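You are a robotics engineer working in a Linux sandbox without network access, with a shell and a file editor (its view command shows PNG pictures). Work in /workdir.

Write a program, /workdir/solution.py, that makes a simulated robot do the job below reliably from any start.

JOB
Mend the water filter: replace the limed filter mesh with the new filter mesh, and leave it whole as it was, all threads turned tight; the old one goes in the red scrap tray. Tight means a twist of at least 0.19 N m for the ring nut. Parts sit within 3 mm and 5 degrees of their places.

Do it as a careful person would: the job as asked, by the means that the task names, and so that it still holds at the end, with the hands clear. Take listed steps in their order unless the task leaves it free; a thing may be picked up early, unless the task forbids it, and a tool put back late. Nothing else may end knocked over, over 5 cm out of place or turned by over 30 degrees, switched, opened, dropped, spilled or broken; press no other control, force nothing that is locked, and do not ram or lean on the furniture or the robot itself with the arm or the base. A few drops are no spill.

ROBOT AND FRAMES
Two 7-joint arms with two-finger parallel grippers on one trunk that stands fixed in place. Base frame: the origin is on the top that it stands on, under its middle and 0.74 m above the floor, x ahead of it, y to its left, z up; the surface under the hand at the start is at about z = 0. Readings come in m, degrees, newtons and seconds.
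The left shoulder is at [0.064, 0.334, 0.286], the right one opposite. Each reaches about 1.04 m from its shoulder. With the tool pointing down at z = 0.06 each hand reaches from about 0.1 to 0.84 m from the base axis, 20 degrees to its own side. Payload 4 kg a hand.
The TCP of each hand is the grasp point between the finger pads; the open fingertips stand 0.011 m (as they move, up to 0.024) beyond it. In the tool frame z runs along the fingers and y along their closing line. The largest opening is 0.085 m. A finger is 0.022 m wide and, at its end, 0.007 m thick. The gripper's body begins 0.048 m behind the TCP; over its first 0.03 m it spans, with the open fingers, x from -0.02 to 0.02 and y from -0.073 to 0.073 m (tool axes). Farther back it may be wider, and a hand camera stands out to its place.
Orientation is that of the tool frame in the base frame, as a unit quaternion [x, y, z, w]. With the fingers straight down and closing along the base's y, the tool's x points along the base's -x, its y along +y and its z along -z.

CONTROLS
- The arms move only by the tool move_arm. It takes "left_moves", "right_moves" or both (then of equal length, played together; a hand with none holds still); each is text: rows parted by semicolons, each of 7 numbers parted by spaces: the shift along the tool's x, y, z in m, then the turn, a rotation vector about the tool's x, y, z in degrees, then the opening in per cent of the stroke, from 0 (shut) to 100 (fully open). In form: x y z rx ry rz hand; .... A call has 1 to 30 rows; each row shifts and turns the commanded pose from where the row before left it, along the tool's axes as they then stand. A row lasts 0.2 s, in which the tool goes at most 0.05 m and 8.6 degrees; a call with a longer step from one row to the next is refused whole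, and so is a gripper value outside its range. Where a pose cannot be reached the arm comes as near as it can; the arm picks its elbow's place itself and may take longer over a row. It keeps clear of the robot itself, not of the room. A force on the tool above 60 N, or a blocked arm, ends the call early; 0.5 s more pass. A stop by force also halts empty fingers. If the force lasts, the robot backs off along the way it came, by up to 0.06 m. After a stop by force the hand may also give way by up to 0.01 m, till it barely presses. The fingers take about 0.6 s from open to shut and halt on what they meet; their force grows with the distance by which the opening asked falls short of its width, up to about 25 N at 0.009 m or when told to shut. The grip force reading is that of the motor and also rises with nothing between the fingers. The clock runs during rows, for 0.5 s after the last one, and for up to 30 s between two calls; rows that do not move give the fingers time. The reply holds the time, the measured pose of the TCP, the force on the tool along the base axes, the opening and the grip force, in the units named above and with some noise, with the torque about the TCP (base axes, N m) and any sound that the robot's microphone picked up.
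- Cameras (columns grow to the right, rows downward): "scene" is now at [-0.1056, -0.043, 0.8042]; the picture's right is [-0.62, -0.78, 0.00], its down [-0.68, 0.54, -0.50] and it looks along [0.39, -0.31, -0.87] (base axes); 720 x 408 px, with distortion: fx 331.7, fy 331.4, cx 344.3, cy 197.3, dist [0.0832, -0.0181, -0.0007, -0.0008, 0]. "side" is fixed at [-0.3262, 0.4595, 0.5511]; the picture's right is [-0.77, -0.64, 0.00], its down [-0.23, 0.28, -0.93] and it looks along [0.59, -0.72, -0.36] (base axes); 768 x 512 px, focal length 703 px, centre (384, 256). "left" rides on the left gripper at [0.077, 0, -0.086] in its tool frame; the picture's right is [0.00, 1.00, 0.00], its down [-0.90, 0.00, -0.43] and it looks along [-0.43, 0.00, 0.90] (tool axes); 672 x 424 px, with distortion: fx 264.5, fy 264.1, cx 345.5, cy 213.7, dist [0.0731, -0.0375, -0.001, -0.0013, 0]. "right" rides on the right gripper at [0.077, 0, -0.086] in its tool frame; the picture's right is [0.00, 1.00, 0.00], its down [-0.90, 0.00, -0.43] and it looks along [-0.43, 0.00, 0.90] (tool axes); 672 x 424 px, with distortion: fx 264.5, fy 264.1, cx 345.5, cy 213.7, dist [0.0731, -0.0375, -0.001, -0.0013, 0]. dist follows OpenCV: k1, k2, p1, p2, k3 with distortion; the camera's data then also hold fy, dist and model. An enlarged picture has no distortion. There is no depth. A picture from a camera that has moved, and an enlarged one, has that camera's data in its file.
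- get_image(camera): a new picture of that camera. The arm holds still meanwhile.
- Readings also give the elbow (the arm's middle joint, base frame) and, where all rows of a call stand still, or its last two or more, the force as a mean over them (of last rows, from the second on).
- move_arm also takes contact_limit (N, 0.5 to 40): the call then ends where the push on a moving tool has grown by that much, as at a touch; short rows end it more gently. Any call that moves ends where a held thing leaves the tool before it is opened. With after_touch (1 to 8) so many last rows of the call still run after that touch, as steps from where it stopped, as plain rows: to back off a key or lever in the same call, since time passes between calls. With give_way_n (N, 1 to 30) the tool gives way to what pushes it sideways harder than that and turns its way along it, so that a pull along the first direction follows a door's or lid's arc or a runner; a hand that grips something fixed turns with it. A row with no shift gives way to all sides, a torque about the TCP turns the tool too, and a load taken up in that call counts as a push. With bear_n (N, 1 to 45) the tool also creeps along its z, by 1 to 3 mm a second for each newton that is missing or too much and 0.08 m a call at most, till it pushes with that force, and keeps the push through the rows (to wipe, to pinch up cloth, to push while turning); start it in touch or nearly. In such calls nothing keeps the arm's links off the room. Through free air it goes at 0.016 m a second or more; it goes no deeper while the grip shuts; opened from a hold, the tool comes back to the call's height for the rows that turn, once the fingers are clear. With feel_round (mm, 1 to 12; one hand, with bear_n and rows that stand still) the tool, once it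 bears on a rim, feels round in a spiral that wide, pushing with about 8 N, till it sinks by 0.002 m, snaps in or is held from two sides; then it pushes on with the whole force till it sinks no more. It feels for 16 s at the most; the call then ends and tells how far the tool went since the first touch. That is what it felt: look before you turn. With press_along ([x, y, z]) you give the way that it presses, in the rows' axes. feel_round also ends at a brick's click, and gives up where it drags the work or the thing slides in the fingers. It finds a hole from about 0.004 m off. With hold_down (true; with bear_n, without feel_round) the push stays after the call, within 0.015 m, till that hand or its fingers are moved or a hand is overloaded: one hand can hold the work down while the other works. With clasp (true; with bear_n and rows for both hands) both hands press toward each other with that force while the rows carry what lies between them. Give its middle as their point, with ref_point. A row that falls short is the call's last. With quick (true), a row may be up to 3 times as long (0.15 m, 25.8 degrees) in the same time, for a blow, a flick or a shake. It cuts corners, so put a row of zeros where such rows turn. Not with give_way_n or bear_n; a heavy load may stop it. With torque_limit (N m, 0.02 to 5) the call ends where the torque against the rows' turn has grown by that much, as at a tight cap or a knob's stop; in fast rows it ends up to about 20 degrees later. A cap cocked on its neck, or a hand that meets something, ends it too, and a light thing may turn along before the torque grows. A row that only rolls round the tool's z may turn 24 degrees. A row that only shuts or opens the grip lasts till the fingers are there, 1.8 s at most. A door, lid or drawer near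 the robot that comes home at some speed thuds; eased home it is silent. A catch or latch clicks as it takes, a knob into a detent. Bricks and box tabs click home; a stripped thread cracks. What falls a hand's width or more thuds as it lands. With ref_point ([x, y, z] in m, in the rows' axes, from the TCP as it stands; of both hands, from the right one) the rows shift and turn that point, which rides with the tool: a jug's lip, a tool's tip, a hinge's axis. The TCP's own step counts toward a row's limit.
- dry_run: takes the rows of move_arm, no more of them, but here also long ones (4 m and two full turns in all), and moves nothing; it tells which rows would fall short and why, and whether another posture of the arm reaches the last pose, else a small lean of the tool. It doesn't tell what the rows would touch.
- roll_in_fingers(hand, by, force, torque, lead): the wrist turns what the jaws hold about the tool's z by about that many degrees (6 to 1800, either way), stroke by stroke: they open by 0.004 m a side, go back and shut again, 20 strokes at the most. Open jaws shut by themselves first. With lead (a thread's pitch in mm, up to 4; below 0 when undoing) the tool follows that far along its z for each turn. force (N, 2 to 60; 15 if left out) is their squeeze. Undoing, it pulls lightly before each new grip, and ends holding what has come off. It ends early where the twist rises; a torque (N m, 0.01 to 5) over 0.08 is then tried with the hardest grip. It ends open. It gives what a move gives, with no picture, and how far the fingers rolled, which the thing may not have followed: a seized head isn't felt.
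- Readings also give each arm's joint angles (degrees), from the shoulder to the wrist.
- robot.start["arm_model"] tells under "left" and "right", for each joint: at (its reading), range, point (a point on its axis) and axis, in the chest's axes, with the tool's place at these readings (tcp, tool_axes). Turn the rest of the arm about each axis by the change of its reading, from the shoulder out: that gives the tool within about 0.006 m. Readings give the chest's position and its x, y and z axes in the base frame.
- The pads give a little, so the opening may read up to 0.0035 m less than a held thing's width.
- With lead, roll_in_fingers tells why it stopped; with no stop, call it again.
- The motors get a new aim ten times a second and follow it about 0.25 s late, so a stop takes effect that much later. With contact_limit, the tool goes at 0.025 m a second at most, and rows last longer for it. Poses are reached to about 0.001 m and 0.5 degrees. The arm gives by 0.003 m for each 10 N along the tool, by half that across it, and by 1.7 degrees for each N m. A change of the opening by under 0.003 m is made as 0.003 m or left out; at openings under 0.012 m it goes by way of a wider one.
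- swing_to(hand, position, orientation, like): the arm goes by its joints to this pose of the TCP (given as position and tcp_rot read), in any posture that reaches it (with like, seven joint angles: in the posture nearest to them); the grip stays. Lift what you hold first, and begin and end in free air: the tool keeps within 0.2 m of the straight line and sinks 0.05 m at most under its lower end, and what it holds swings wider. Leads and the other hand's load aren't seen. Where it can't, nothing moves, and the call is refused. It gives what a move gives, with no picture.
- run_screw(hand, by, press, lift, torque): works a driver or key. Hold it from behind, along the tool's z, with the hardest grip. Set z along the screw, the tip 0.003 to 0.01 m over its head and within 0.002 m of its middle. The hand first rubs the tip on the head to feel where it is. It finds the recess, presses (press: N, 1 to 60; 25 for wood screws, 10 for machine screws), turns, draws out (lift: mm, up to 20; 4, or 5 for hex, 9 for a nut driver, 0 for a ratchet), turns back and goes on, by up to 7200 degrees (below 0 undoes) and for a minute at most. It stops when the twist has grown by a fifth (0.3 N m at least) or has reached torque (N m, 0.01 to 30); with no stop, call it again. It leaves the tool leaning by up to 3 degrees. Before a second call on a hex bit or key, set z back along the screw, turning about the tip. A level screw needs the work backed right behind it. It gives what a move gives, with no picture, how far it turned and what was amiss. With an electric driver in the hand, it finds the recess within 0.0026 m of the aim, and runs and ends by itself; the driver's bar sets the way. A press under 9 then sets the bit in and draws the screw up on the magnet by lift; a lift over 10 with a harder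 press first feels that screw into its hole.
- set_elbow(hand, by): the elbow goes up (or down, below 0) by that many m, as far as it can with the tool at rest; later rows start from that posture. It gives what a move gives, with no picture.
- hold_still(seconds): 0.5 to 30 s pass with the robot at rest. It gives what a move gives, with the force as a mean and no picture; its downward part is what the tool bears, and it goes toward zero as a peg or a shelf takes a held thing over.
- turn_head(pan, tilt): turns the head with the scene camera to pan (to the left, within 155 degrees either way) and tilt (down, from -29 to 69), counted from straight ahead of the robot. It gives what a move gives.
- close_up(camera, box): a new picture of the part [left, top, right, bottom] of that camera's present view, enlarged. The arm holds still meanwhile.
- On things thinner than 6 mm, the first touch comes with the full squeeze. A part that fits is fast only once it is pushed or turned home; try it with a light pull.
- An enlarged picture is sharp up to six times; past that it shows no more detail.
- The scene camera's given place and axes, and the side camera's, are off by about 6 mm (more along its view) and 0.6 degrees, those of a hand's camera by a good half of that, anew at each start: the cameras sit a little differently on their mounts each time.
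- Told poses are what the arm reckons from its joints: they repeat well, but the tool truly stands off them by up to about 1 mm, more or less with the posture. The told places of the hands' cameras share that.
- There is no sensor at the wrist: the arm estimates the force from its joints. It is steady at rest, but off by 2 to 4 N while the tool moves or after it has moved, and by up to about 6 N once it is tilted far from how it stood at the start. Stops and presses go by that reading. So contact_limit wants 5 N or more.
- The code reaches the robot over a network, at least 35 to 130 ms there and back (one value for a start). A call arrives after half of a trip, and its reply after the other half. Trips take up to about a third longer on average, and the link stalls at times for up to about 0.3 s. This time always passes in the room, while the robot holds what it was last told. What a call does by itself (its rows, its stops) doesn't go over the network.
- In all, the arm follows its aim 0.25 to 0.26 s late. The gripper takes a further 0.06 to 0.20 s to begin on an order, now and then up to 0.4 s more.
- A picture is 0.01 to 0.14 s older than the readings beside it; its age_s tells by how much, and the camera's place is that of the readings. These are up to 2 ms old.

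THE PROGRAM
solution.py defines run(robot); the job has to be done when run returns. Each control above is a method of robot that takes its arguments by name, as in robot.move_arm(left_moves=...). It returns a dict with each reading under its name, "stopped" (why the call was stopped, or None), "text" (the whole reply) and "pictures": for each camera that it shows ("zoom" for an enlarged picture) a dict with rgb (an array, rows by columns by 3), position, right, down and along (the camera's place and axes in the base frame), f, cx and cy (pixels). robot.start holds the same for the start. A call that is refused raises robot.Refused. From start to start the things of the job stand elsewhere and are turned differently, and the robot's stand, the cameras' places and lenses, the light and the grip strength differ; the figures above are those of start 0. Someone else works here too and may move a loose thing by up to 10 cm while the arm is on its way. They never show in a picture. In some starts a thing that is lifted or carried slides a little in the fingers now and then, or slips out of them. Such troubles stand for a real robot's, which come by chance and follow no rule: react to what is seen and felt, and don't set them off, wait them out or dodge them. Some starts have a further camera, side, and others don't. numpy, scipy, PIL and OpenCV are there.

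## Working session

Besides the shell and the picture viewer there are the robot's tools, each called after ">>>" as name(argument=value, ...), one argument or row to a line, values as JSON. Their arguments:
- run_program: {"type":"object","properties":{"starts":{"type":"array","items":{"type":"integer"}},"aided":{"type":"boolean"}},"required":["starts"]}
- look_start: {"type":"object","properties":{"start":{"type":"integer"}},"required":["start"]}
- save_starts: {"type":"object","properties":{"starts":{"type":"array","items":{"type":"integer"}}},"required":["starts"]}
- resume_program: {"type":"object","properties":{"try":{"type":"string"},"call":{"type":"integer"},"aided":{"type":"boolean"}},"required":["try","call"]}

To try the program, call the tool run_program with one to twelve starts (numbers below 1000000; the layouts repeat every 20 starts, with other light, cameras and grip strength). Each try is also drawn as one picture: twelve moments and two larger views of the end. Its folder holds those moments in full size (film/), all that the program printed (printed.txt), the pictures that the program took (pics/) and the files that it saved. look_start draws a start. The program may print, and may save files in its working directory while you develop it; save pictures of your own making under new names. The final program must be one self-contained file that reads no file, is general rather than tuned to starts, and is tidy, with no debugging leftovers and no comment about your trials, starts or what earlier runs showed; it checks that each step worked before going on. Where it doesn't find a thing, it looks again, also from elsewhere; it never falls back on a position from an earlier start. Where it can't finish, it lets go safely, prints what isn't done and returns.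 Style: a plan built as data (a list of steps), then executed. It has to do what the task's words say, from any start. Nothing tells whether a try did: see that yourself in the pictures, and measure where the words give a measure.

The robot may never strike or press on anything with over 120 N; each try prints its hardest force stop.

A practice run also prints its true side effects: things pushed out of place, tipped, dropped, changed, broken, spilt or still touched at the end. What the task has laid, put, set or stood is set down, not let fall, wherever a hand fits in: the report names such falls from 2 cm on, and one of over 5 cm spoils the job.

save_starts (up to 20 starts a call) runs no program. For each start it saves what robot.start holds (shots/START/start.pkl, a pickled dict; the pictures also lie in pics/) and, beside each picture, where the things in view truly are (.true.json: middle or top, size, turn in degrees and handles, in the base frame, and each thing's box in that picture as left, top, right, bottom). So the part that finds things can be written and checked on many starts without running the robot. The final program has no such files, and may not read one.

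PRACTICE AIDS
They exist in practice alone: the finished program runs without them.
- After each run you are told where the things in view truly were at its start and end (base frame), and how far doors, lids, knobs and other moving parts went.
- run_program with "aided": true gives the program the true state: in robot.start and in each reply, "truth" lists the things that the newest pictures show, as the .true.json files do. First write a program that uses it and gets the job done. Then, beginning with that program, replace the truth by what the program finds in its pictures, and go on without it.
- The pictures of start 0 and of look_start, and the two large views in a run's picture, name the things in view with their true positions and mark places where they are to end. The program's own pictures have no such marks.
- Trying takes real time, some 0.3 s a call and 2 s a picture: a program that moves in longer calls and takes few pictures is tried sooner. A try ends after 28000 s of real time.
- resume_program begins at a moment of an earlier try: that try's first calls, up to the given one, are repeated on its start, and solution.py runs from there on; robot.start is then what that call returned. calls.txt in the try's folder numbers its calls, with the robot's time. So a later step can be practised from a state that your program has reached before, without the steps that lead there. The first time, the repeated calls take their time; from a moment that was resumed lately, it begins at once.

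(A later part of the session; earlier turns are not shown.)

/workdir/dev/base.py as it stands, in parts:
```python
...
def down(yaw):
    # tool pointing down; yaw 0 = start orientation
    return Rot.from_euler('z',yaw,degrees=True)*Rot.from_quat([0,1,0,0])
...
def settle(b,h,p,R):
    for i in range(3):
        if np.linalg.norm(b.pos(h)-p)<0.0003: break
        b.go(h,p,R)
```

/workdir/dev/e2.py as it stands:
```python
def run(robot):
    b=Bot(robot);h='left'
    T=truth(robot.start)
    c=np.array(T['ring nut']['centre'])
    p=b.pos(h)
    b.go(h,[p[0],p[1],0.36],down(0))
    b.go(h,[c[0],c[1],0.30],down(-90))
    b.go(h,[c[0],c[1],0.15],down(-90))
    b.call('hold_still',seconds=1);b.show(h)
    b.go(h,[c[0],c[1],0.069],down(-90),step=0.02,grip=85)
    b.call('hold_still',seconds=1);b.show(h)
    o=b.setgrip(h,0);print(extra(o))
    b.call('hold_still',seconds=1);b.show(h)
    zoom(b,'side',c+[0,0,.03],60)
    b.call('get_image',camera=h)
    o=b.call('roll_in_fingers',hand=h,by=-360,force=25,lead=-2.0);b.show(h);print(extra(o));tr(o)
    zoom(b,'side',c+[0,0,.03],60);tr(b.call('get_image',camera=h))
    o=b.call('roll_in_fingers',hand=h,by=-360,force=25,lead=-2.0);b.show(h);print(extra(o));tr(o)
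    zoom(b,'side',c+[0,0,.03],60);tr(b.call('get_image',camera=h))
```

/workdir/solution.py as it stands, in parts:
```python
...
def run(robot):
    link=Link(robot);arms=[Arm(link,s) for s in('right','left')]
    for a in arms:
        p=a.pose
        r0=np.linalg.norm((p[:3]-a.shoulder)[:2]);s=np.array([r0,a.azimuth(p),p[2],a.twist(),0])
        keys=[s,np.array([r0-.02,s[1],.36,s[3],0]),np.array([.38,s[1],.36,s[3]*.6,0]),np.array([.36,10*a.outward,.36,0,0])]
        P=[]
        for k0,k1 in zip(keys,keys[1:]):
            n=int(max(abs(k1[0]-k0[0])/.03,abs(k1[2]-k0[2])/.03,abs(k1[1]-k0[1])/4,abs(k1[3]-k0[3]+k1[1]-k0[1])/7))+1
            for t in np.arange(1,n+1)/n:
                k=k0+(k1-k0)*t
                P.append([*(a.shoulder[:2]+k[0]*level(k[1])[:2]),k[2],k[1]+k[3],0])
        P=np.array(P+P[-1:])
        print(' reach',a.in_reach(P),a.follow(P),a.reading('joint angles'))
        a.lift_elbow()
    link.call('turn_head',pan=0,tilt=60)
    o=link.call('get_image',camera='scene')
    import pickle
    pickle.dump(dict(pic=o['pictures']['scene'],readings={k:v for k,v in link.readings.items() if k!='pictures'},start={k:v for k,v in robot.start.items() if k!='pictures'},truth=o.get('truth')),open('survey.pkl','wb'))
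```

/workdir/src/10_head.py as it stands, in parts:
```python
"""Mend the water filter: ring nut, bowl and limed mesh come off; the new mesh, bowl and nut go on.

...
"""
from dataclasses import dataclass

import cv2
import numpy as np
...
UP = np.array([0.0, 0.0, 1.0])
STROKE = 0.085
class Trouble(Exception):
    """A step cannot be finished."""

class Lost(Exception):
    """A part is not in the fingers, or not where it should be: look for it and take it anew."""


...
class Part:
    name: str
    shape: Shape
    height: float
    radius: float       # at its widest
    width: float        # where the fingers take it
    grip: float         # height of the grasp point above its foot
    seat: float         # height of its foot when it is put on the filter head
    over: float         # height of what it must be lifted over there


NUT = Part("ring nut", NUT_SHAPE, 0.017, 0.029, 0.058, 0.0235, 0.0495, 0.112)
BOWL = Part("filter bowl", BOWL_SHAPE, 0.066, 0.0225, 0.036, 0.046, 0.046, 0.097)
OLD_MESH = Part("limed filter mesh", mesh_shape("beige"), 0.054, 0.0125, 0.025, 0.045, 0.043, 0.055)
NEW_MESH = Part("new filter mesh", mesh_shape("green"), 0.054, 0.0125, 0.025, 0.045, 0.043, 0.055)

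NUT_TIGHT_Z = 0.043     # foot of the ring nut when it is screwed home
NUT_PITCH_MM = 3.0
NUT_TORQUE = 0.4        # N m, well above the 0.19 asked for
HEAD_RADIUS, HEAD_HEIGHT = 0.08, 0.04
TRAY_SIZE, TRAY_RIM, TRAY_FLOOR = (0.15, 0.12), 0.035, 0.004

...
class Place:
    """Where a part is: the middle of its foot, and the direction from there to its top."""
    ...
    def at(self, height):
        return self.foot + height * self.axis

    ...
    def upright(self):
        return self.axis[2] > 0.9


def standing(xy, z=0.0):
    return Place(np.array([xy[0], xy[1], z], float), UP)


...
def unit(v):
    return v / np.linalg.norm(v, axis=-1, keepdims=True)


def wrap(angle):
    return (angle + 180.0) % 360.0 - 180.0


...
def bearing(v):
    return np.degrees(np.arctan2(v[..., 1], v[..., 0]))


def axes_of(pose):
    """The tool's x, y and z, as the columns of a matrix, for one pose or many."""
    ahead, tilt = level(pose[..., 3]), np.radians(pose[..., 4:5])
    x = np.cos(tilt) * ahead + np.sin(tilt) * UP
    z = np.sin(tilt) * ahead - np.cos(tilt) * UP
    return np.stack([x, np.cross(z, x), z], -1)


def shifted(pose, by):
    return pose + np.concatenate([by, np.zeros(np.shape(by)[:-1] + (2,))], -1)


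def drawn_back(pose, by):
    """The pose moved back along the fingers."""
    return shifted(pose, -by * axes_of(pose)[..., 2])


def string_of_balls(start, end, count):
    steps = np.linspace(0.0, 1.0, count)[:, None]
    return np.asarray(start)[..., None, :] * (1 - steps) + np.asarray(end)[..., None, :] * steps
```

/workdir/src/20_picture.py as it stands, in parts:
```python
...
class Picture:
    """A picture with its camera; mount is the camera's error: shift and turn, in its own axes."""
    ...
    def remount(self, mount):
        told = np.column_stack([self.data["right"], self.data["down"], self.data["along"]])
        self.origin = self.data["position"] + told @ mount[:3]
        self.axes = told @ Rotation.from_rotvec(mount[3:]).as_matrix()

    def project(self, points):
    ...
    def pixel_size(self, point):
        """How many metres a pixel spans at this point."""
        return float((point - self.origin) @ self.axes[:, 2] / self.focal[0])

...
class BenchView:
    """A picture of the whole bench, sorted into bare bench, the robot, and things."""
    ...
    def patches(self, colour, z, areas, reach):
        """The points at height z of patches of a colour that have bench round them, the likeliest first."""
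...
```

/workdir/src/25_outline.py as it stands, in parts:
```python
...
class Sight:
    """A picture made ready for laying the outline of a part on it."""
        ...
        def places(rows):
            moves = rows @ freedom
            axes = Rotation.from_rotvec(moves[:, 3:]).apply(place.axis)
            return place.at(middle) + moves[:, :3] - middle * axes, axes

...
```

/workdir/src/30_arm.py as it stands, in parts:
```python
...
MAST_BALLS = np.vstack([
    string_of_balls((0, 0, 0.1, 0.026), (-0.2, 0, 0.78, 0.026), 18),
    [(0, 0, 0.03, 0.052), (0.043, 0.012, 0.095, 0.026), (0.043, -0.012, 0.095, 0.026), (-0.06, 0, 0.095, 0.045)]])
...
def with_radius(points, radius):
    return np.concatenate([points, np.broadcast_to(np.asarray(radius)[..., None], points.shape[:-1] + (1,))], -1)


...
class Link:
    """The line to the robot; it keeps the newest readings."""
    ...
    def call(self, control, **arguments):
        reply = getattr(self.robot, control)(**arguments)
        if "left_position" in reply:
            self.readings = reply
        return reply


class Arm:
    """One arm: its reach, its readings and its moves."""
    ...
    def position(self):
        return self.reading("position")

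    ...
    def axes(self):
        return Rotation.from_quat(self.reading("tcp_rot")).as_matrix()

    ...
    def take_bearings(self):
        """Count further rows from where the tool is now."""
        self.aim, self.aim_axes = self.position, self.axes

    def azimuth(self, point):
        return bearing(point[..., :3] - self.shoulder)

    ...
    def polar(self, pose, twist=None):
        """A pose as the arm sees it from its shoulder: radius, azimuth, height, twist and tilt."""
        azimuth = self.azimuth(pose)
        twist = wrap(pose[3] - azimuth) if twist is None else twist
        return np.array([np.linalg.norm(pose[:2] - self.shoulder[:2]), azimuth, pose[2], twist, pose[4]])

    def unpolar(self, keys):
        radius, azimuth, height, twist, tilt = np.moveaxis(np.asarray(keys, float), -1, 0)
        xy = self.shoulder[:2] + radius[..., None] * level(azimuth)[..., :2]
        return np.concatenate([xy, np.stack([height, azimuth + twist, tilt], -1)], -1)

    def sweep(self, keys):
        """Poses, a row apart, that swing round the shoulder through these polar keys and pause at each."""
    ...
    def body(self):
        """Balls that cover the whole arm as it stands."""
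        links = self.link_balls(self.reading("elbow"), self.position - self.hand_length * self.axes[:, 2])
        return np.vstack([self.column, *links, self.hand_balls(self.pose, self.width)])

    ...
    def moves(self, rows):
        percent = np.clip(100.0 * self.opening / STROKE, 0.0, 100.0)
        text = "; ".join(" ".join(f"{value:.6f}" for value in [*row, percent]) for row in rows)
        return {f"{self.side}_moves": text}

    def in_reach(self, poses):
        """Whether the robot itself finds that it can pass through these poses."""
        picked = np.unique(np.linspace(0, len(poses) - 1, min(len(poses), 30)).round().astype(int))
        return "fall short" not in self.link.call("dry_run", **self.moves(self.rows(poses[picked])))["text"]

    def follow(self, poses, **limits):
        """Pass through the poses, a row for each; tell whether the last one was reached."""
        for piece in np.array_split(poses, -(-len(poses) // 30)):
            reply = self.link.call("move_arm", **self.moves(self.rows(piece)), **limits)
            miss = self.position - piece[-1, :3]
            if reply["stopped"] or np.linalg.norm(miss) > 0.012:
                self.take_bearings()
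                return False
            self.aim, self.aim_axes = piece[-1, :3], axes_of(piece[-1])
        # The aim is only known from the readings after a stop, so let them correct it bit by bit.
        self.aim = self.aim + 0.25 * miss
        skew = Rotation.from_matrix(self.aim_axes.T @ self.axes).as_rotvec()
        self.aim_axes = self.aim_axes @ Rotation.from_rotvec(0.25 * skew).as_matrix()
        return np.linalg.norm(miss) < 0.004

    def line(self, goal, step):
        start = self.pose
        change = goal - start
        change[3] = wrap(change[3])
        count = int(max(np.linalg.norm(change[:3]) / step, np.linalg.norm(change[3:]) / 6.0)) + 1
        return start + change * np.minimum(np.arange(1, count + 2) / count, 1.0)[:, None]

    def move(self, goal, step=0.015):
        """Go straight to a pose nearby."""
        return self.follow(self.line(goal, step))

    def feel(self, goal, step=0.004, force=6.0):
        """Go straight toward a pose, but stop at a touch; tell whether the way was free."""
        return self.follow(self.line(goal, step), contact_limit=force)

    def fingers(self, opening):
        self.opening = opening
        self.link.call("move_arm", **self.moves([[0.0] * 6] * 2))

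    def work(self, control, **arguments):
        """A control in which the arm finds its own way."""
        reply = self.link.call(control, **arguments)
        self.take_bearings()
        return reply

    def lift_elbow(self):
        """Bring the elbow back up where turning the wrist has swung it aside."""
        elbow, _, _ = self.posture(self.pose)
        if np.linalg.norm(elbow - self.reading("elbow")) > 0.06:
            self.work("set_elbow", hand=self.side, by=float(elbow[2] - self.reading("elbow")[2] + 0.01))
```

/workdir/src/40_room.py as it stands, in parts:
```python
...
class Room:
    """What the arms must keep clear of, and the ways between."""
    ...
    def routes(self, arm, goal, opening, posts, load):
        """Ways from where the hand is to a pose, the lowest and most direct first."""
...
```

View /workdir/view/a.png

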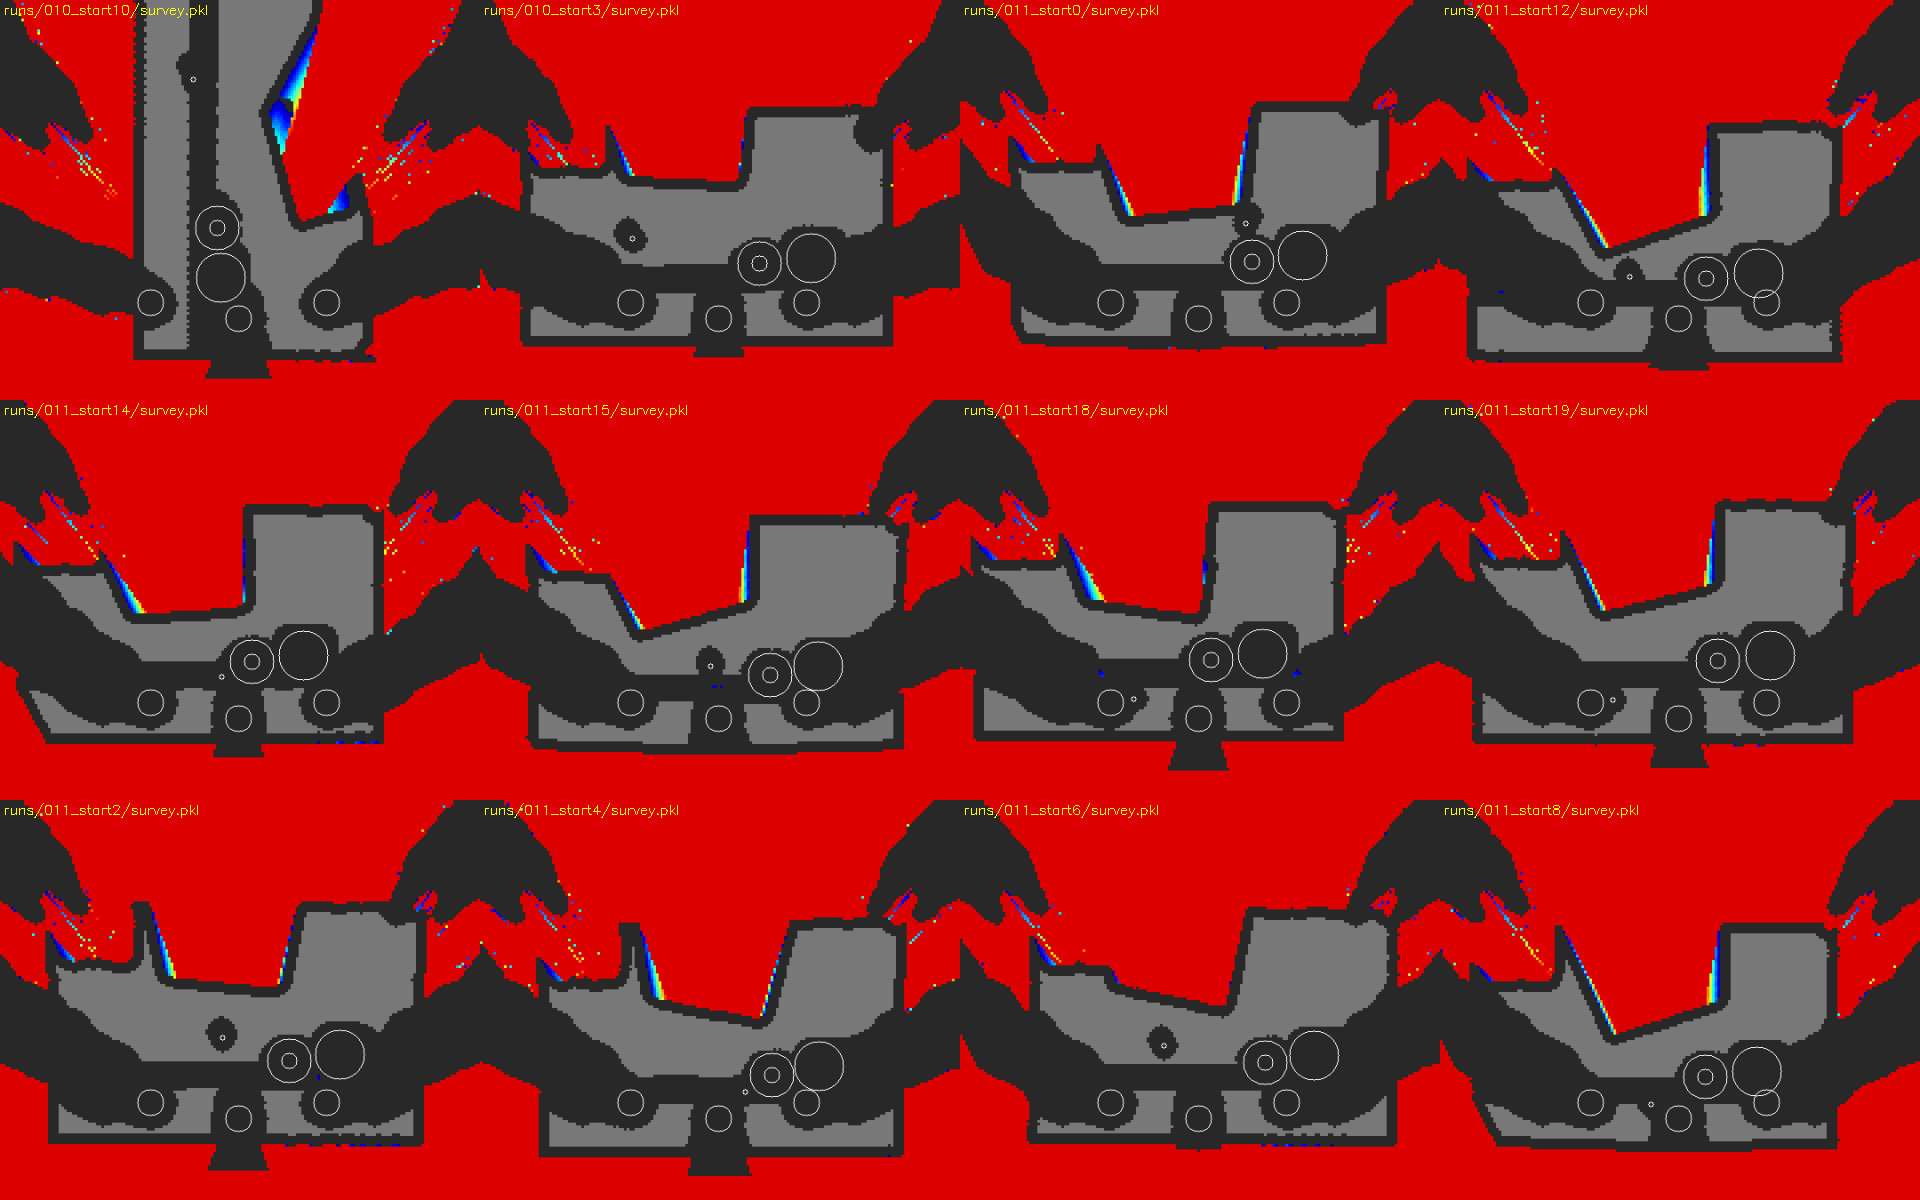

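```bash
cd /workdir && cat > src/50_eye.py <<'E'


# ---------------------------------------------------------------------------- the hands' cameras

class Eye:
    """The camera of one hand."""

    def __init__(self, arm):
        self.arm, self.mount = arm, np.zeros(6)
        self.lens = arm.link.robot.start["pictures"][arm.side]
        self.offset = arm.axes.T @ (self.lens["position"] - arm.position)
        self.ways = {name: arm.axes.T @ self.lens[name] for name in ("right", "down", "along")}

    def wide(self):
        reply = self.arm.link.call("get_image", camera=self.arm.side)
        return Picture(reply["pictures"][self.arm.side], self.mount)

    def close(self, centre, radius):
        """An enlarged picture of what lies round a point."""
        arm = self.arm
        ways = {name: arm.axes @ way for name, way in self.ways.items()}
        whole = Picture({**self.lens, **ways, "position": arm.position + arm.axes @ self.offset}, self.mount)
        half = whole.size / 2 * np.clip(2 * radius / whole.pixel_size(centre) / whole.size[1], 1 / 6, 1.0)
        middle = np.clip(whole.project(centre), half, whole.size - half)
        box = [int(edge) for edge in np.concatenate([middle - half, middle + half])]
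        return Picture(arm.link.call("close_up", camera=arm.side, box=box)["pictures"]["zoom"], self.mount)

    def calibrate(self, sightings, height):
        """Learn the camera's error from sightings (picture, point) of one point at about this height."""
        told = [(point - picture.origin) @ picture.axes for picture, point in sightings]

        def misfit(guess):
            terms = [guess[:3] / 0.004, guess[3:6] / np.radians(0.4), [(guess[8] - height) / 0.0005]]
            for (picture, _), seen in zip(sightings, told):
                picture.remount(guess[:6])
                miss = (guess[6:] - picture.origin) @ picture.axes - seen
                depth = (miss @ unit(seen)) * unit(seen)
                terms.append((miss - depth) / 0.0003 + depth / (0.015 * np.linalg.norm(seen)))
            return np.concatenate(terms)

        start = np.concatenate([self.mount, np.mean([point for _, point in sightings], axis=0)])
        answer = optimize.least_squares(misfit, start, x_scale=0.001, loss="soft_l1")
        self.mount = answer.x[:6]
        return answer.x[6:], np.sqrt(np.mean(answer.fun ** 2))
E
cat > src/60_job.py <<'E'


# ---------------------------------------------------------------------------- the job

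STAND_OFF = 0.07        # from this far back a hand looks at what it is about to take
PARK = np.array([0.36, 0.0, 0.36, 0.0, 0.0])
HEADINGS = np.arange(0.0, 360.0, 15.0)
TILTS = (0.0, 15.0, -15.0, 25.0, -25.0, 35.0, -35.0, 45.0, 55.0)


def poses_at(points, headings, tilts):
    """Every pose made of one of these points, headings and tilts."""
    return np.array([(*point, heading, tilt) for point in np.atleast_2d(points) for heading in headings for tilt in tilts])


@dataclass
class Hold:
    """A part in the fingers; its place is given in the tool frame."""
    arm: Arm
    part: Part
    inside: Place

    @property
    def place(self):
        return Place(self.arm.position + self.arm.axes @ self.inside.foot, self.arm.axes @ self.inside.axis)

    @property
    def lean(self):
        """The hand's tilt at which the part is upright."""
        return np.degrees(np.arctan2(self.inside.axis[0], -self.inside.axis[2]))

    @property
    def balls(self):
        return with_radius(string_of_balls(self.inside.at(0.008), self.inside.at(self.part.height - 0.008), 3), self.part.radius)

    def note(self, place):
        """Keep where the part is seen; between flat pads it is central and square to their closing line."""
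        flat = self.arm.axes * (1.0, 0.0, 1.0)
        self.inside = Place(flat.T @ (place.foot - self.arm.position), unit(flat.T @ place.axis))

    def poses(self, feet, headings):
        """The hand's poses that stand the part on these points."""
        poses = poses_at(feet, headings, [self.lean])
        return shifted(poses, -axes_of(poses) @ self.inside.foot)


class Job:
    """What is known of the bench and the parts, and the steps of the work."""

    def __init__(self, robot):
        self.link = Link(robot)
        self.arms = [Arm(self.link, side) for side in ("right", "left")]
        self.eyes = {arm: Eye(arm) for arm in self.arms}
        self.places = {}
        self.filter = self.tray = self.room = self.worker = self.heading = self.hold = None
        self.parked = set()

    # what is where

    def on_filter(self, place):
        return place.upright and place.foot[2] > 0.03 and np.linalg.norm(place.foot[:2] - self.filter) < 0.008

    def in_tray(self, place):
        return np.linalg.norm(place.foot[:2] - self.tray) < 0.05 and place.foot[2] < TRAY_RIM

    def posts(self, clear_of=None):
        """The known things as posts, but for those that stand on a point where the hand has work."""
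        posts = [(*self.filter, HEAD_RADIUS, HEAD_HEIGHT), (*self.filter, 0.023, SPIGOT_TOP), (*self.tray, TRAY_RADIUS, TRAY_RIM)]
        for part, place in self.places.items():
            middle, (sideways, upward) = place.at(part.height / 2), (np.linalg.norm(place.axis[:2]), abs(place.axis[2]))
            posts.append((*middle[:2], part.radius + sideways * part.height / 3,
                          middle[2] + upward * part.height / 2 + sideways * part.radius))
        if clear_of is None:
            return posts
        return [post for post in posts if np.linalg.norm(post[:2] - clear_of[:2]) > min(post[2] + 0.008, 0.05)]

    # choosing poses and going there

    def costs(self, arm, poses, opening, work=None):
        """How awkward each pose is, with the way out along the fingers; endless where it cannot be had."""
        posts = self.posts(work)
        gaps = np.min([self.room.gap(arm, drawn_back(poses, back), opening, posts) for back in (0.0, STAND_OFF)], axis=0)
        twist = np.abs(wrap(poses[:, 3] - arm.azimuth(poses)))
        costs = np.abs(poses[:, 4]) / 25.0 + twist / 100.0 - np.minimum(gaps, 0.03) / 0.008
        return np.where((gaps > 0.002) & (twist < 155.0), costs, np.inf)

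    def ranked(self, arm, poses, opening, work=None):
        costs = self.costs(arm, poses, opening, work)
        return [poses[k] for k in np.argsort(costs) if np.isfinite(costs[k])]

    def go(self, arm, goal):
        """Bring a hand to a pose by a clear way; tell whether there was one."""
        load = self.hold.balls if self.hold and self.hold.arm is arm else np.zeros((0, 4))
        for poses in islice(self.room.routes(arm, goal, arm.width, self.posts(), load), 8):
            if arm.in_reach(poses):
                self.parked.discard(arm)
                arrived = arm.follow(poses)
                self.check_hold()
                if not arrived and np.linalg.norm(arm.position - goal[:3]) > 0.01:
                    raise Setback(f"the {arm.side} hand was stopped on its way")
                arm.lift_elbow()
                return True
        return False

    def go_to_one(self, arm, goals, purpose):
        """Go to the first of these poses to which there is a way; give its number."""
        self.clear_for(arm)
        for number, goal in enumerate(goals[:8]):
            if self.go(arm, goal):
                return number
        raise Trouble(f"the {arm.side} hand finds no way to {purpose}")

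    def clear_for(self, arm):
        """Park the other arm."""
        for other in set(self.arms) - self.parked - {arm}:
            if not self.go(other, other.unpolar(PARK)):
                raise Trouble(f"the {other.side} arm finds no way back")
            self.parked.add(other)

    # looking

    def sight(self, arm, shape, place, reach=0.004, **freedom):
        """Fit a shape near a place in an enlarged picture; give its place, its match and the picture."""
        picture = self.eyes[arm].close(place.at(shape.middle), 0.055)
        return *Sight(picture, shape).fit(place, reach, **freedom), picture

    def look_at(self, arm, part):
        """Measure a part that should be before the hand; where it is not, search for it and begin anew."""
        raise NotImplementedError

    def look_in_hand(self):
        hold = self.hold
        x, y, z = hold.arm.axes.T
        place, match, _ = self.sight(hold.arm, hold.part.shape, hold.place, shifts=(x, z), turns=(y,))
        if match > 0.3:
            hold.note(place)

    # handling

    def check_hold(self):
        """Begin anew if the part has left the fingers."""
        hold = self.hold
        if hold and not -0.007 < hold.arm.width - hold.part.width < 0.004:
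            self.hold, self.places[hold.part] = None, standing(hold.place.foot)
            self.go_search(hold.arm, hold.part)
            raise Setback(f"the {hold.part.name} has left the fingers")

    def grasps(self, part, tilts=TILTS):
        """Poses in which a part can be taken so that it can be set down upright."""
        place = self.places[part]
        if place.upright:
            return poses_at(place.at(part.grip), HEADINGS, tilts)
        toward_top = bearing(place.axis)
        poses = np.vstack([poses_at(place.at(part.grip), [toward_top + 180.0], (45.0, 55.0)),
                           poses_at(place.at(part.grip), [toward_top], (-30.0,))])
        tilt = np.radians(poses[:, 4:5])
        lowest = 0.024 * np.cos(tilt) + 0.011 * np.abs(np.sin(tilt))
        return drawn_back(poses, np.maximum(lowest - poses[:, 2:3], 0.0) / np.cos(tilt))

    def approach(self, arm, part, grasps):
        """Bring the open fingers round a part, by the first of these grasps that has a way to it."""
        believed = self.places[part]
        back = max(STAND_OFF, part.over + 0.025 - grasps[0][2] if self.on_filter(believed) else 0.0)
        grasp = grasps[self.go_to_one(arm, [drawn_back(grasp, back) for grasp in grasps], f"the {part.name}")]
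        arm.fingers(part.opening)
        seen = self.look_at(arm, part)
        shift = seen.at(part.grip) - believed.at(part.grip)
        if np.linalg.norm(shift) > 0.012 or seen.axis @ believed.axis < 0.97:
            raise Setback(f"the {part.name} is not quite where it was thought to be")
        grasp = shifted(grasp, shift)
        if not seen.upright:
            grasp[3] += wrap(bearing(seen.axis) - bearing(believed.axis))
        arm.settle(drawn_back(grasp, back))
        if not arm.feel(grasp) and not arm.feel(grasp):
            arm.move(drawn_back(grasp, back))
            raise Setback(f"the fingers met something on the way to the {part.name}")
        return back

    def take(self, arm, part, grasps):
        """Grasp a part and lift it clear."""
        back = self.approach(arm, part, grasps)
        place = self.places[part]
        if part is NUT and self.on_filter(place):
            place = self.unscrew(arm, back)
        else:
            arm.fingers(0.0)
        if not -0.007 < arm.width - part.width < 0.004:
            self.let_go(arm, part)
            raise Setback(f"the fingers did not get the {part.name}")
        self.hold = Hold(arm, part, self.places.pop(part))
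        self.hold.note(place)
        clear = part.over + 0.012 if self.on_filter(place) else 0.05
        arm.move(shifted(arm.pose, (clear - place.foot[2]) * UP), step=0.008)
        self.check_hold()

    def unscrew(self, arm, back):
        """Undo the ring nut till it is off its thread and still held; give its place then."""
        start = arm.position[2]
        reply = arm.work("roll_in_fingers", hand=arm.side, by=-1200, force=25, lead=-NUT_PITCH_MM)
        if "still held" not in reply["text"]:
            self.let_go(arm, NUT, back)
            raise Setback("the ring nut has not come off")
        arm.opening = 0.0
        return standing(self.filter, self.places[NUT].foot[2] + arm.position[2] - start)

    def let_go(self, arm, part, back=STAND_OFF):
        """Open the fingers and draw them back."""
        if self.hold:
            self.hold, self.places[part] = None, self.hold.place
        arm.fingers(part.opening)
        arm.move(drawn_back(arm.pose, back))

    def lower(self, foot, heading, height):
        """Bring the held part upright over a point and down till it touches; give what is left to go."""
        hold = self.hold
        self.look_in_hand()
        hold.arm.settle(hold.poses(foot + height * UP, [heading])[0])
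        self.check_hold()
        for _ in range(2):
            hold.arm.feel(hold.poses(foot - 0.005 * UP, [heading])[0])
            self.check_hold()
            if hold.place.foot[2] - foot[2] < 0.002:
                break
        return hold.place.foot[2] - foot[2]

    def set_down(self, feet, height, purpose):
        """Stand the held part on the handiest of these points, coming from that height over it."""
        hold = self.hold
        poses = self.ranked(hold.arm, hold.poses(feet, HEADINGS), hold.part.opening, feet[0])
        pose = poses[self.go_to_one(hold.arm, [shifted(pose, height * UP) for pose in poses], purpose)]
        if self.lower(pose[:3] + axes_of(pose) @ hold.inside.foot, pose[3], height) > 0.008:
            hold.arm.move(shifted(pose, height * UP))
            raise Setback(f"something is under the {hold.part.name}")
        self.let_go(hold.arm, hold.part)
        self.look_at(hold.arm, hold.part)

    def free_spots(self):
        """Points of bare bench near the filter on which the working hand can take a part from above."""
        spots = self.room.spots[::3]
        apart = np.min([np.linalg.norm(spots[:, :2] - post[:2], axis=-1) - post[2] for post in self.posts()], axis=0)
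        distance = np.linalg.norm(spots[:, :2] - self.filter, axis=-1)
        near = [k for k in np.argsort(distance) if apart[k] > 0.05][:300]
        poses = poses_at(spots[near] + 0.025 * UP, HEADINGS[::4], [0.0])
        gaps = self.room.gap(self.worker, poses, STROKE, self.posts()).reshape(len(near), -1)
        costs = distance[near] / 0.1 - np.minimum(gaps, 0.03).mean(axis=1) / 0.01 - np.minimum(apart[near], 0.09) / 0.02
        return spots[near][[k for k in np.argsort(costs) if gaps[k].max() > 0.005][:6]]

    def filter_pose(self, z):
        return np.array([*self.filter, z, self.heading, 0.0])

    # the steps

    def park(self):
        """Raise both hands and turn them to their own sides."""
        for arm in self.arms:
            start = arm.polar(arm.pose, arm.twist())
            raised = np.array([start[0] - 0.02, start[1], PARK[2], start[3], 0.0])
            drawn_in = np.array([PARK[0] + 0.02, start[1], PARK[2], 0.6 * start[3], 0.0])
            if not arm.follow(arm.sweep([start, raised, drawn_in, PARK])):
                raise Setback(f"the {arm.side} arm did not reach its resting place")
            arm.lift_elbow()
            self.parked.add(arm)

    def bench_view(self, pan):
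        self.link.call("turn_head", pan=pan, tilt=60)
        picture = Picture(self.link.call("get_image", camera="scene")["pictures"]["scene"])
        return BenchView(picture, np.vstack([MAST_BALLS] + [arm.body() for arm in self.arms]))

    def survey(self):
        """Find the filter, the new mesh and the tray, and map what else stands on the bench."""
        wanted = {"the filter": ("blue", 0.04, (6e-4, 5e-3), 0.1),
                  "the new mesh": ("green", 0.035, (8e-5, 1.8e-3), 0.045),
                  "the scrap tray": ("red", 0.02, (3e-3, 4e-2), 0.125)}
        found, views = {}, []
        for pan in (0, -45, 45):
            views.append(self.bench_view(pan))
            for name in wanted.keys() - found.keys():
                for points in views[-1].patches(*wanted[name])[:1]:
                    found[name] = points.mean(axis=0)[:2]
            if len(found) == len(wanted):
                break
        else:
            raise Trouble(f"{' and '.join(wanted.keys() - found.keys())} cannot be seen")
        self.filter, self.tray = found["the filter"], found["the scrap tray"]
        self.places = {NUT: standing(self.filter, NUT_TIGHT_Z), BOWL: standing(self.filter, BOWL.seat),
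                       OLD_MESH: standing(self.filter, OLD_MESH.seat), NEW_MESH: standing(found["the new mesh"])}
        self.room = Room(self.arms, views[0], self.posts())

    def measure_filter(self):
        """Choose the working hand, and find the filter's axis and the camera's error from several views."""
        def awkwardness(arm):
            at_filter = self.costs(arm, poses_at((*self.filter, 0.066), HEADINGS, [0.0]), STROKE, self.filter)
            at_tray = self.costs(arm, poses_at((*self.tray, 0.05), HEADINGS, TILTS), OLD_MESH.opening, self.tray)
            return np.median(at_filter) + at_tray.min() + abs(arm.polar(self.filter_pose(0.0))[0] - 0.45) / 0.2

        self.heading = 0.0
        arm = self.worker = min(self.arms, key=awkwardness)
        self.heading = arm.azimuth(self.filter_pose(0.0))
        sightings = []
        for z, twist in ((0.22, 0.0), (0.14, 90.0), (0.2, 45.0), (0.14, -90.0), (0.14, 0.0)):
            if self.go(arm, self.filter_pose(z) + (0, 0, 0, twist, 0)):
                place, match, picture = self.sight_nut(arm)
                sightings.append((picture, place.at(NUT.height)))
        point, misfit = self.eyes[arm].calibrate(sightings, NUT_TIGHT_Z + NUT.height)
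        self.move_filter(point[:2])

    def move_filter(self, xy):
        for place in filter(self.on_filter, self.places.values()):
            place.foot[:2] = xy
        self.filter = xy

    def put_aside(self, part):
        """Take a part off the filter and stand it on the bench."""
        if not self.hold:
            if not self.on_filter(self.places[part]):
                return
            self.take(self.worker, part, [self.filter_pose(self.places[part].foot[2] + part.grip)])
        self.set_down(self.free_spots(), 0.03, "a free place")

    def scrap(self, part):
        """Stand a part in the tray."""
        arm = self.worker
        if not self.hold:
            drop = np.array([*self.tray, TRAY_FLOOR + part.grip])
            costs = {tilt: self.costs(arm, poses_at(drop, HEADINGS, [tilt]), part.opening, drop).min() for tilt in TILTS}
            tilts = sorted(costs, key=costs.get)[:1]
            self.take(arm, part, self.ranked(arm, self.grasps(part, tilts), part.opening, self.places[part].at(part.height / 2)))
        self.set_down(np.array([[*self.tray, TRAY_FLOOR]]), TRAY_RIM + 0.02, "the tray")

    def fetch(self, part):
        """Get a part upright into the working hand, by way of a free place if need be."""
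        while not (self.hold and self.hold.arm is self.worker and abs(self.hold.lean) < 12.0):
            if self.hold:
                self.set_down(self.free_spots(), 0.03, "a free place")
            place = self.places[part]
            ways = [(self.worker, self.grasps(part, [0.0]))] if place.upright else []
            ways += [(arm, self.grasps(part)) for arm in sorted(self.arms, key=lambda arm: arm is not self.worker)]
            for arm, grasps in ways:
                grasps = self.ranked(arm, grasps, part.opening, place.at(part.height / 2))
                if grasps:
                    self.take(arm, part, grasps)
                    break
            else:
                raise Trouble(f"no hand can get at the {part.name}")

    def fit(self, part):
        """Put a part on the filter head, all the way down."""
        self.fetch(part)
        arm, seat = self.worker, np.array([*self.filter, part.seat])
        height = part.over + 0.012 - part.seat
        self.go_to_one(arm, self.hold.poses(seat + height * UP, [self.heading]), "the filter")
        if self.lower(seat, self.heading, height) > 0.002:
            arm.work("move_arm", **arm.moves([[0.0] * 6] * 15), bear_n=5, feel_round=4)
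            self.check_hold()
        if self.hold.place.foot[2] - part.seat > 0.002:
            arm.move(self.hold.poses(seat + height * UP, [self.heading])[0], step=0.008)
            raise Setback(f"the {part.name} did not go home")
        self.let_go(arm, part)
        self.look_at(arm, part)

    def tighten(self):
        """Screw the ring nut home."""
        arm = self.worker
        back = self.approach(arm, NUT, [self.filter_pose(self.places[NUT].foot[2] + NUT.grip)])
        reply = arm.work("roll_in_fingers", hand=arm.side, by=1200, force=25, lead=NUT_PITCH_MM, torque=NUT_TORQUE)
        self.let_go(arm, NUT, back)
        self.places[NUT] = standing(self.filter, NUT_TIGHT_Z)
        self.look_at(arm, NUT)
        if "torque asked for" not in reply["text"]:
            raise Setback("the ring nut is not tight")

    def withdraw(self):
        self.clear_for(None)


PLAN = [
    ("move the hands out of the view", Job.park),
    ("look over the bench", Job.survey),
    ("measure the filter", Job.measure_filter),
    ("unscrew the ring nut and put it aside", Job.put_aside, NUT),
    ("lift off the bowl and put it aside", Job.put_aside, BOWL),
    ("put the limed mesh in the scrap tray", Job.scrap, OLD_MESH),
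    ("fit the new mesh", Job.fit, NEW_MESH),
    ("fit the bowl", Job.fit, BOWL),
    ("put the ring nut on", Job.fit, NUT),
    ("tighten the ring nut", Job.tighten),
    ("draw the hands clear", Job.withdraw),
]
ATTEMPTS = 10


def run(robot):
    job = Job(robot)
    for number, (text, step, *parts) in enumerate(PLAN):
        try:
            for _ in range(ATTEMPTS):
                try:
                    step(job, *parts)
                    break
                except Setback as setback:
                    print(f"{text}: {setback}; once more")
            else:
                raise Trouble("it went wrong too often")
        except (Trouble, robot.Refused) as trouble:
            print(f"Stopped: {trouble}. Not done: " + "; ".join(entry[0] for entry in PLAN[number:]))
            return
        print(f"Done: {text}")
E
python3 - <<'E'
s=open('/workdir/src/10_head.py').read()
s=s.replace('from dataclasses import dataclass\n','from dataclasses import dataclass\nfrom itertools import islice\n')
s=s.replace('''class Lost(Exception):
    """A part is not in the fingers, or not where it should be: look for it and take it anew."""''','''class Setback(Exception):
    """Something did not go as meant: the step begins anew from how things now stand."""''')
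s=s.replace('''lifted over there

''','''lifted over there

    @property
    def opening(self):
        return min(self.width + 0.035, STROKE)

''',1)
s=s.replace('HEAD_RADIUS, HEAD_HEIGHT = 0.08, 0.04','HEAD_RADIUS, HEAD_HEIGHT, SPIGOT_TOP, SEAL_Z = 0.08, 0.04, 0.055, 0.052')
s=s.replace('TRAY_SIZE, TRAY_RIM, TRAY_FLOOR = (0.15, 0.12), 0.035, 0.004','TRAY_RADIUS, TRAY_RIM, TRAY_FLOOR = 0.095, 0.035, 0.004')
open('/workdir/src/10_head.py','w').write(s)
s=open('/workdir/src/30_arm.py').read()
s=s.replace('''    def feel(self''','''    def settle(self, goal):
        """Go to a pose nearby, as exactly as the readings tell."""
        for _ in range(3):
            self.take_bearings()
            if np.linalg.norm(self.aim - goal[:3]) < 0.0004 and np.abs(self.aim_axes - axes_of(goal)).max() < 0.008:
                break
            self.move(goal)

    def feel(self''')
open('/workdir/src/30_arm.py','w').write(s)
E
cat > dev/aid1.py <<'E'


# ---- dev: truth in place of vision, logging
import pickle as _pk
np.set_printoptions(precision=4,suppress=True,linewidth=200)
_LOG=[];_T={}
_call=Link.call
def _c(self,control,**a):
    r=_call(self,control,**a)
    if r.get('truth'):
        for t in r['truth']: _T[t['name']]=t
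    if r.get('stopped'): print('   stop',control,r['stopped'][:150])
    if control in('roll_in_fingers',) or a.get('feel_round'): print('   ',[l for l in r['text'].split('\n') if not l.startswith(('left','right','chest','head pan'))])
    if control in('get_image','close_up'):
        j=_J[0];n=_N[0]
        _LOG.append(dict(n=n,pic=list(r['pictures'].values())[0],truth=r.get('truth'),tag=_TAG[0],rd={k:v for k,v in r.items() if k.startswith(('left_','right_'))},cam=a['camera'],hold=j.hold and j.hold.part.name))
    _N[0]+=1
    return r
_N=[1];_J=[None];_TAG=['']
Link.call=_c
_init=Job.__init__
def _i(self,robot): _J[0]=self;_init(self,robot)
Job.__init__=_i
def _true(part):
    t=_T[part.name];c=np.array(t['centre'])
    if t['tilt']>20: raise Trouble('lying %s'%t)
    return standing(c,t['foot_top_z'][0])
def _look(self,arm,part):
    _TAG[0]='look '+part.name
    self.eyes[arm].close(self.places[part].at(part.height/2),0.055)
    _TAG[0]='wide '+part.name
    if not self.on_filter(self.places[part]): self.eyes[arm].wide()
    p=_true(part);print('  look',part.name,'t',self.link.readings['t'],'off',p.foot-self.places[part].foot)
    if self.on_filter(p): p.foot[:2]=self.filter
    self.places[part]=p;return p
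Job.look_at=_look
def _gs(self,arm,part):
    _TAG[0]='lost '+part.name
    self.link.call('hold_still',seconds=1.5);self.eyes[arm].wide();self.link.call('get_image',camera='scene');print('  LOST',_T[part.name],arm.position)
    self.places[part]=_true(part)
Job.go_search=_gs
def _lih(self):
    h=self.hold;_TAG[0]='hand '+h.part.name
    self.eyes[h.arm].close(h.place.at(h.part.height/2),0.055)
    t=_T[h.part.name];print('  in hand',h.part.name,'off',np.array(t['centre'])-h.place.at(h.part.height/2),'tilt',t['tilt'],'w',h.arm.width)
    h.note(Place(np.array(t['centre'])-h.place.axis*h.part.height/2,h.place.axis))
Job.look_in_hand=_lih
def _sn(self,arm):
    _TAG[0]='calib'
    pic=self.eyes[arm].close(self.places[NUT].at(.008),0.055);p=_true(NUT);self.move_filter(p.foot[:2].copy())
    return p,1,pic
Job.sight_nut=_sn
_sv=Job.survey
def _s(self):
    _sv(self);self.tray=np.array(_T['scrap tray']['centre'][:2])
Job.survey=_s
_run=run
def run(robot):
    try: _run(robot)
    finally:
        print('calls',_N[0],'t',_J[0].link.readings['t'],'worker',_J[0].worker and _J[0].worker.side)
        _pk.dump(_LOG,open('log.pkl','wb'))
E
cat src/*.py dev/aid1.py > solution.py && python3 -c "import solution" && wc solution.py
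```

```text
 1174  6218 56238 solution.py
```

>>> run_program(
  starts=[1,6],
  aided=true,
)

```text
start 1: the program ran to its end; ended at 166 s after 80 calls; force stops 0; side effects: none; picture: runs/012_start1/film.png
truly, at the start (base frame, m): new filter mesh middle [0.243, 0.177, 0.027], turned -146.0 degrees; filter bowl middle [0.215, -0.1, 0.079], turned -90.0 degrees; ring nut middle [0.215, -0.1, 0.052], turned -90.0 degrees; limed filter mesh middle [0.215, -0.1, 0.07], turned -90.0 degrees; red scrap tray top [0.23, -0.29, 0.004], turned -90.0 degrees; leaflet middle [0.576, 0.14, 0.133], turned -108.0 degrees; filter head middle [0.215, -0.1, 0.032], turned -90.0 degrees; scrap tray middle [0.23, -0.29, 0.018], turned -90.0 degrees
truly, at the end (base frame, m): new filter mesh middle [0.243, 0.177, 0.027], turned -146.0 degrees; filter bowl middle [0.215, -0.1, 0.079], turned -94.0 degrees; ring nut middle [0.041, -0.147, 0.009], turned 58.0 degrees; limed filter mesh middle [0.215, -0.1, 0.07], turned -90.0 degrees; red scrap tray top [0.23, -0.29, 0.004], turned -90.0 degrees; filter head middle [0.215, -0.1, 0.032], turned -90.0 degrees; scrap tray middle [0.23, -0.29, 0.018], turned -90.0 degrees
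e row's line, as far along as th
   stop move_arm stopped in row 3 (left hand): the force on the tool changed by as much as was asked; the commanded pose now lies on the row's line, as far along as th
unscrew the ring nut and put it aside: something is under the ring nut; once more
  in hand ring nut off [ 0.0002  0.0001 -0.0003] tilt 28 w 0.0581
   stop move_arm stopped in row 6 (left hand): the force on the tool changed by as much as was asked; the commanded pose now lies on the row's line, as far along as th
   stop move_arm stopped in row 2 (left hand): the force on the tool changed by as much as was asked; the commanded pose now lies on the row's line, as far along as th
unscrew the ring nut and put it aside: something is under the ring nut; once more
  in hand ring nut off [ 0.0003 -0.0001 -0.    ] tilt 27 w 0.0581
   stop move_arm stopped in row 7 (left hand): the force on the tool changed by as much as was asked; the commanded pose now lies on the row's line, as far along as th
   stop move_arm stopped in row 3 (left hand): the force on the tool changed by as much as was asked; the commanded pose now lies on the row's line, as far along as th
unscrew the ring nut and put it aside: something is under the ring nut; once more
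  in hand ring nut off [ 0.0009 -0.0007  0.0002] tilt 22 w 0.0581
   stop move_arm stopped in row 7 (left hand): the force on the tool changed by as much as was asked; the commanded pose now lies on the row's line, as far along as th
   stop move_arm stopped in row 3 (left hand): the force on the tool changed by as much as was asked; the commanded pose now lies on the row's line, as far along as th
unscrew the ring nut and put it aside: something is under the ring nut; once more
  in hand ring nut off [ 0.0005  0.0007 -0.0001] tilt 14 w 0.0577
   stop move_arm stopped in row 8 (left hand): the force on the tool changed by as much as was asked; the commanded pose now lies on the row's line, as far along as th
   stop move_arm stopped in row 2 (left hand): the force on the tool changed by as much as was asked; the commanded pose now lies on the row's line, as far along as th
  look ring nut t 165.6 off [ 0.0009  0.0029 -0.0063]
Done: unscrew the ring nut and put it aside
Stopped: the left hand finds no way to the filter bowl. Not done: lift off the bowl and put it aside; put the limed mesh in the scrap tray; fit the new mesh; fit the bowl; put the ring nut on; tighten the ring nut; draw the hands clear
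calls 81 t 165.6 worker left

start 6: the program crashed; ended at 16 s after 5 calls; force stops 0; side effects: none; picture: runs/012_start6/film.png
truly, at the start (base frame, m): new filter mesh middle [0.272, 0.135, 0.027], turned -127.0 degrees; filter bowl middle [0.215, -0.25, 0.079], turned -90.0 degrees; ring nut middle [0.215, -0.25, 0.052], turned -90.0 degrees; limed filter mesh middle [0.215, -0.25, 0.07], turned -90.0 degrees; red scrap tray top [0.23, -0.44, 0.004], turned -90.0 degrees; leaflet middle [0.559, 0.091, 0.133], turned -102.0 degrees; scrap tray middle [0.23, -0.44, 0.018], turned -90.0 degrees; filter head middle [0.215, -0.25, 0.032], turned -90.0 degrees
truly, at the end (base frame, m): new filter mesh middle [0.272, 0.135, 0.027], turned -127.0 degrees; filter bowl middle [0.215, -0.25, 0.079], turned -90.0 degrees; ring nut middle [0.215, -0.25, 0.052], turned -90.0 degrees; limed filter mesh middle [0.215, -0.25, 0.07], turned -90.0 degrees; red scrap tray top [0.23, -0.44, 0.004], turned -90.0 degrees; leaflet middle [0.559, 0.091, 0.133], turned -102.0 degrees; filter head middle [0.215, -0.25, 0.032], turned -90.0 degrees; flange nut middle [0.615, 0.367, 0.009], turned -93.0 degrees; flange nut middle [0.616, 0.414, 0.009], turned -87.0 degrees; scrap tray middle [0.23, -0.44, 0.018], turned -90.0 degrees; parts bin middle [0.665, 0.39, 0.035], turned -91.0 degrees; flange nut middle [0.666, 0.413, 0.009], turned -93.0 degrees; hex bolt middle [0.619, 0.499, 0.01], turned -83.0 degrees
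Done: move the hands out of the view
Done: look over the bench
  return _methods._mean(a, axis=axis, dtype=dtype,
  ret = ret.dtype.type(ret / rcount)
calls 6 t 15.5 worker left
Traceback (most recent call last):
  File "solution.py", line 1171, in run
    try: _run(robot)
         ~~~~^^^^^^^
  File "solution.py", line 1103, in run
    step(job, *parts)
    ~~~~^^^^^^^^^^^^^
  File "solution.py", line 1009, in measure_filter
    point, misfit = self.eyes[arm].calibrate(sightings, NUT_TIGHT_Z + NUT.height)
                    ~~~~~~~~~~~~~~~~~~~~~~~~^^^^^^^^^^^^^^^^^^^^^^^^^^^^^^^^^^^^^
  File "solution.py", line 702, in calibrate
    start = np.concatenate([self.mount, np.mean([point for _, point in sightings], axis=0)])
ValueError: all the input arrays must have same number of dimensions, but the array at index 0 has 1 dimension(s) and the array at index 1 has 0 dimension(s)
```

```bash
cd /workdir && cut -c1-200 runs/012_start1/printed.txt | head -24; ls runs/012_start1/pics | grep png | tr '\n' ' '; wc -l src/*
```

```text
Done: move the hands out of the view
Done: look over the bench
Done: measure the filter
  look ring nut t 39.9 off [0. 0. 0.]
   stop roll_in_fingers it has come off its thread and is still held
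    ['t: 111.9', 'fingers rolled: -721.0', 'strokes: 6', 'stopped: it has come off its thread and is still held']
  in hand ring nut off [-0.      0.      0.0008] tilt 33 w 0.0581
   stop move_arm stopped in row 6 (left hand): the force on the tool changed by as much as was asked; the commanded pose now lies on the row's line, as far along as th
   stop move_arm stopped in row 3 (left hand): the force on the tool changed by as much as was asked; the commanded pose now lies on the row's line, as far along as th
unscrew the ring nut and put it aside: something is under the ring nut; once more
  in hand ring nut off [ 0.0002  0.0001 -0.0003] tilt 28 w 0.0581
   stop move_arm stopped in row 6 (left hand): the force on the tool changed by as much as was asked; the commanded pose now lies on the row's line, as far along as th
   stop move_arm stopped in row 2 (left hand): the force on the tool changed by as much as was asked; the commanded pose now lies on the row's line, as far along as th
unscrew the ring nut and put it aside: something is under the ring nut; once more
  in hand ring nut off [ 0.0003 -0.0001 -0.    ] tilt 27 w 0.0581
   stop move_arm stopped in row 7 (left hand): the force on the tool changed by as much as was asked; the commanded pose now lies on the row's line, as far along as th
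   stop move_arm stopped in row 3 (left hand): the force on the tool changed by as much as was asked; the commanded pose now lies on the row's line, as far along as th
unscrew the ring nut and put it aside: something is under the ring nut; once more
  in hand ring nut off [ 0.0009 -0.0007  0.0002] tilt 22 w 0.0581
   stop move_arm stopped in row 7 (left hand): the force on the tool changed by as much as was asked; the commanded pose now lies on the row's line, as far along as th
   stop move_arm stopped in row 3 (left hand): the force on the tool changed by as much as was asked; the commanded pose now lies on the row's line, as far along as th
unscrew the ring nut and put it aside: something is under the ring nut; once more
  in hand ring nut off [ 0.0005  0.0007 -0.0001] tilt 14 w 0.0577
   stop move_arm stopped in row 8 (left hand): the force on the tool changed by as much as was asked; the commanded pose now lies on the row's line, as far along as th
000_left.png 000_right.png 000_scene.png 000_side.png 008_scene.png 012_zoom.png 015_zoom.png 019_zoom.png 024_zoom.png 027_zoom.png 032_zoom.png 044_zoom.png 054_zoom.png 064_zoom.png 075_zoom.png 085_zoom.png 094_zoom.png 095_left.png   148 src/10_head.py
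  123 src/20_picture.py
   80 src/25_outline.py
  233 src/30_arm.py
   77 src/40_room.py
   44 src/50_eye.py
  407 src/60_job.py
 1112 total
```

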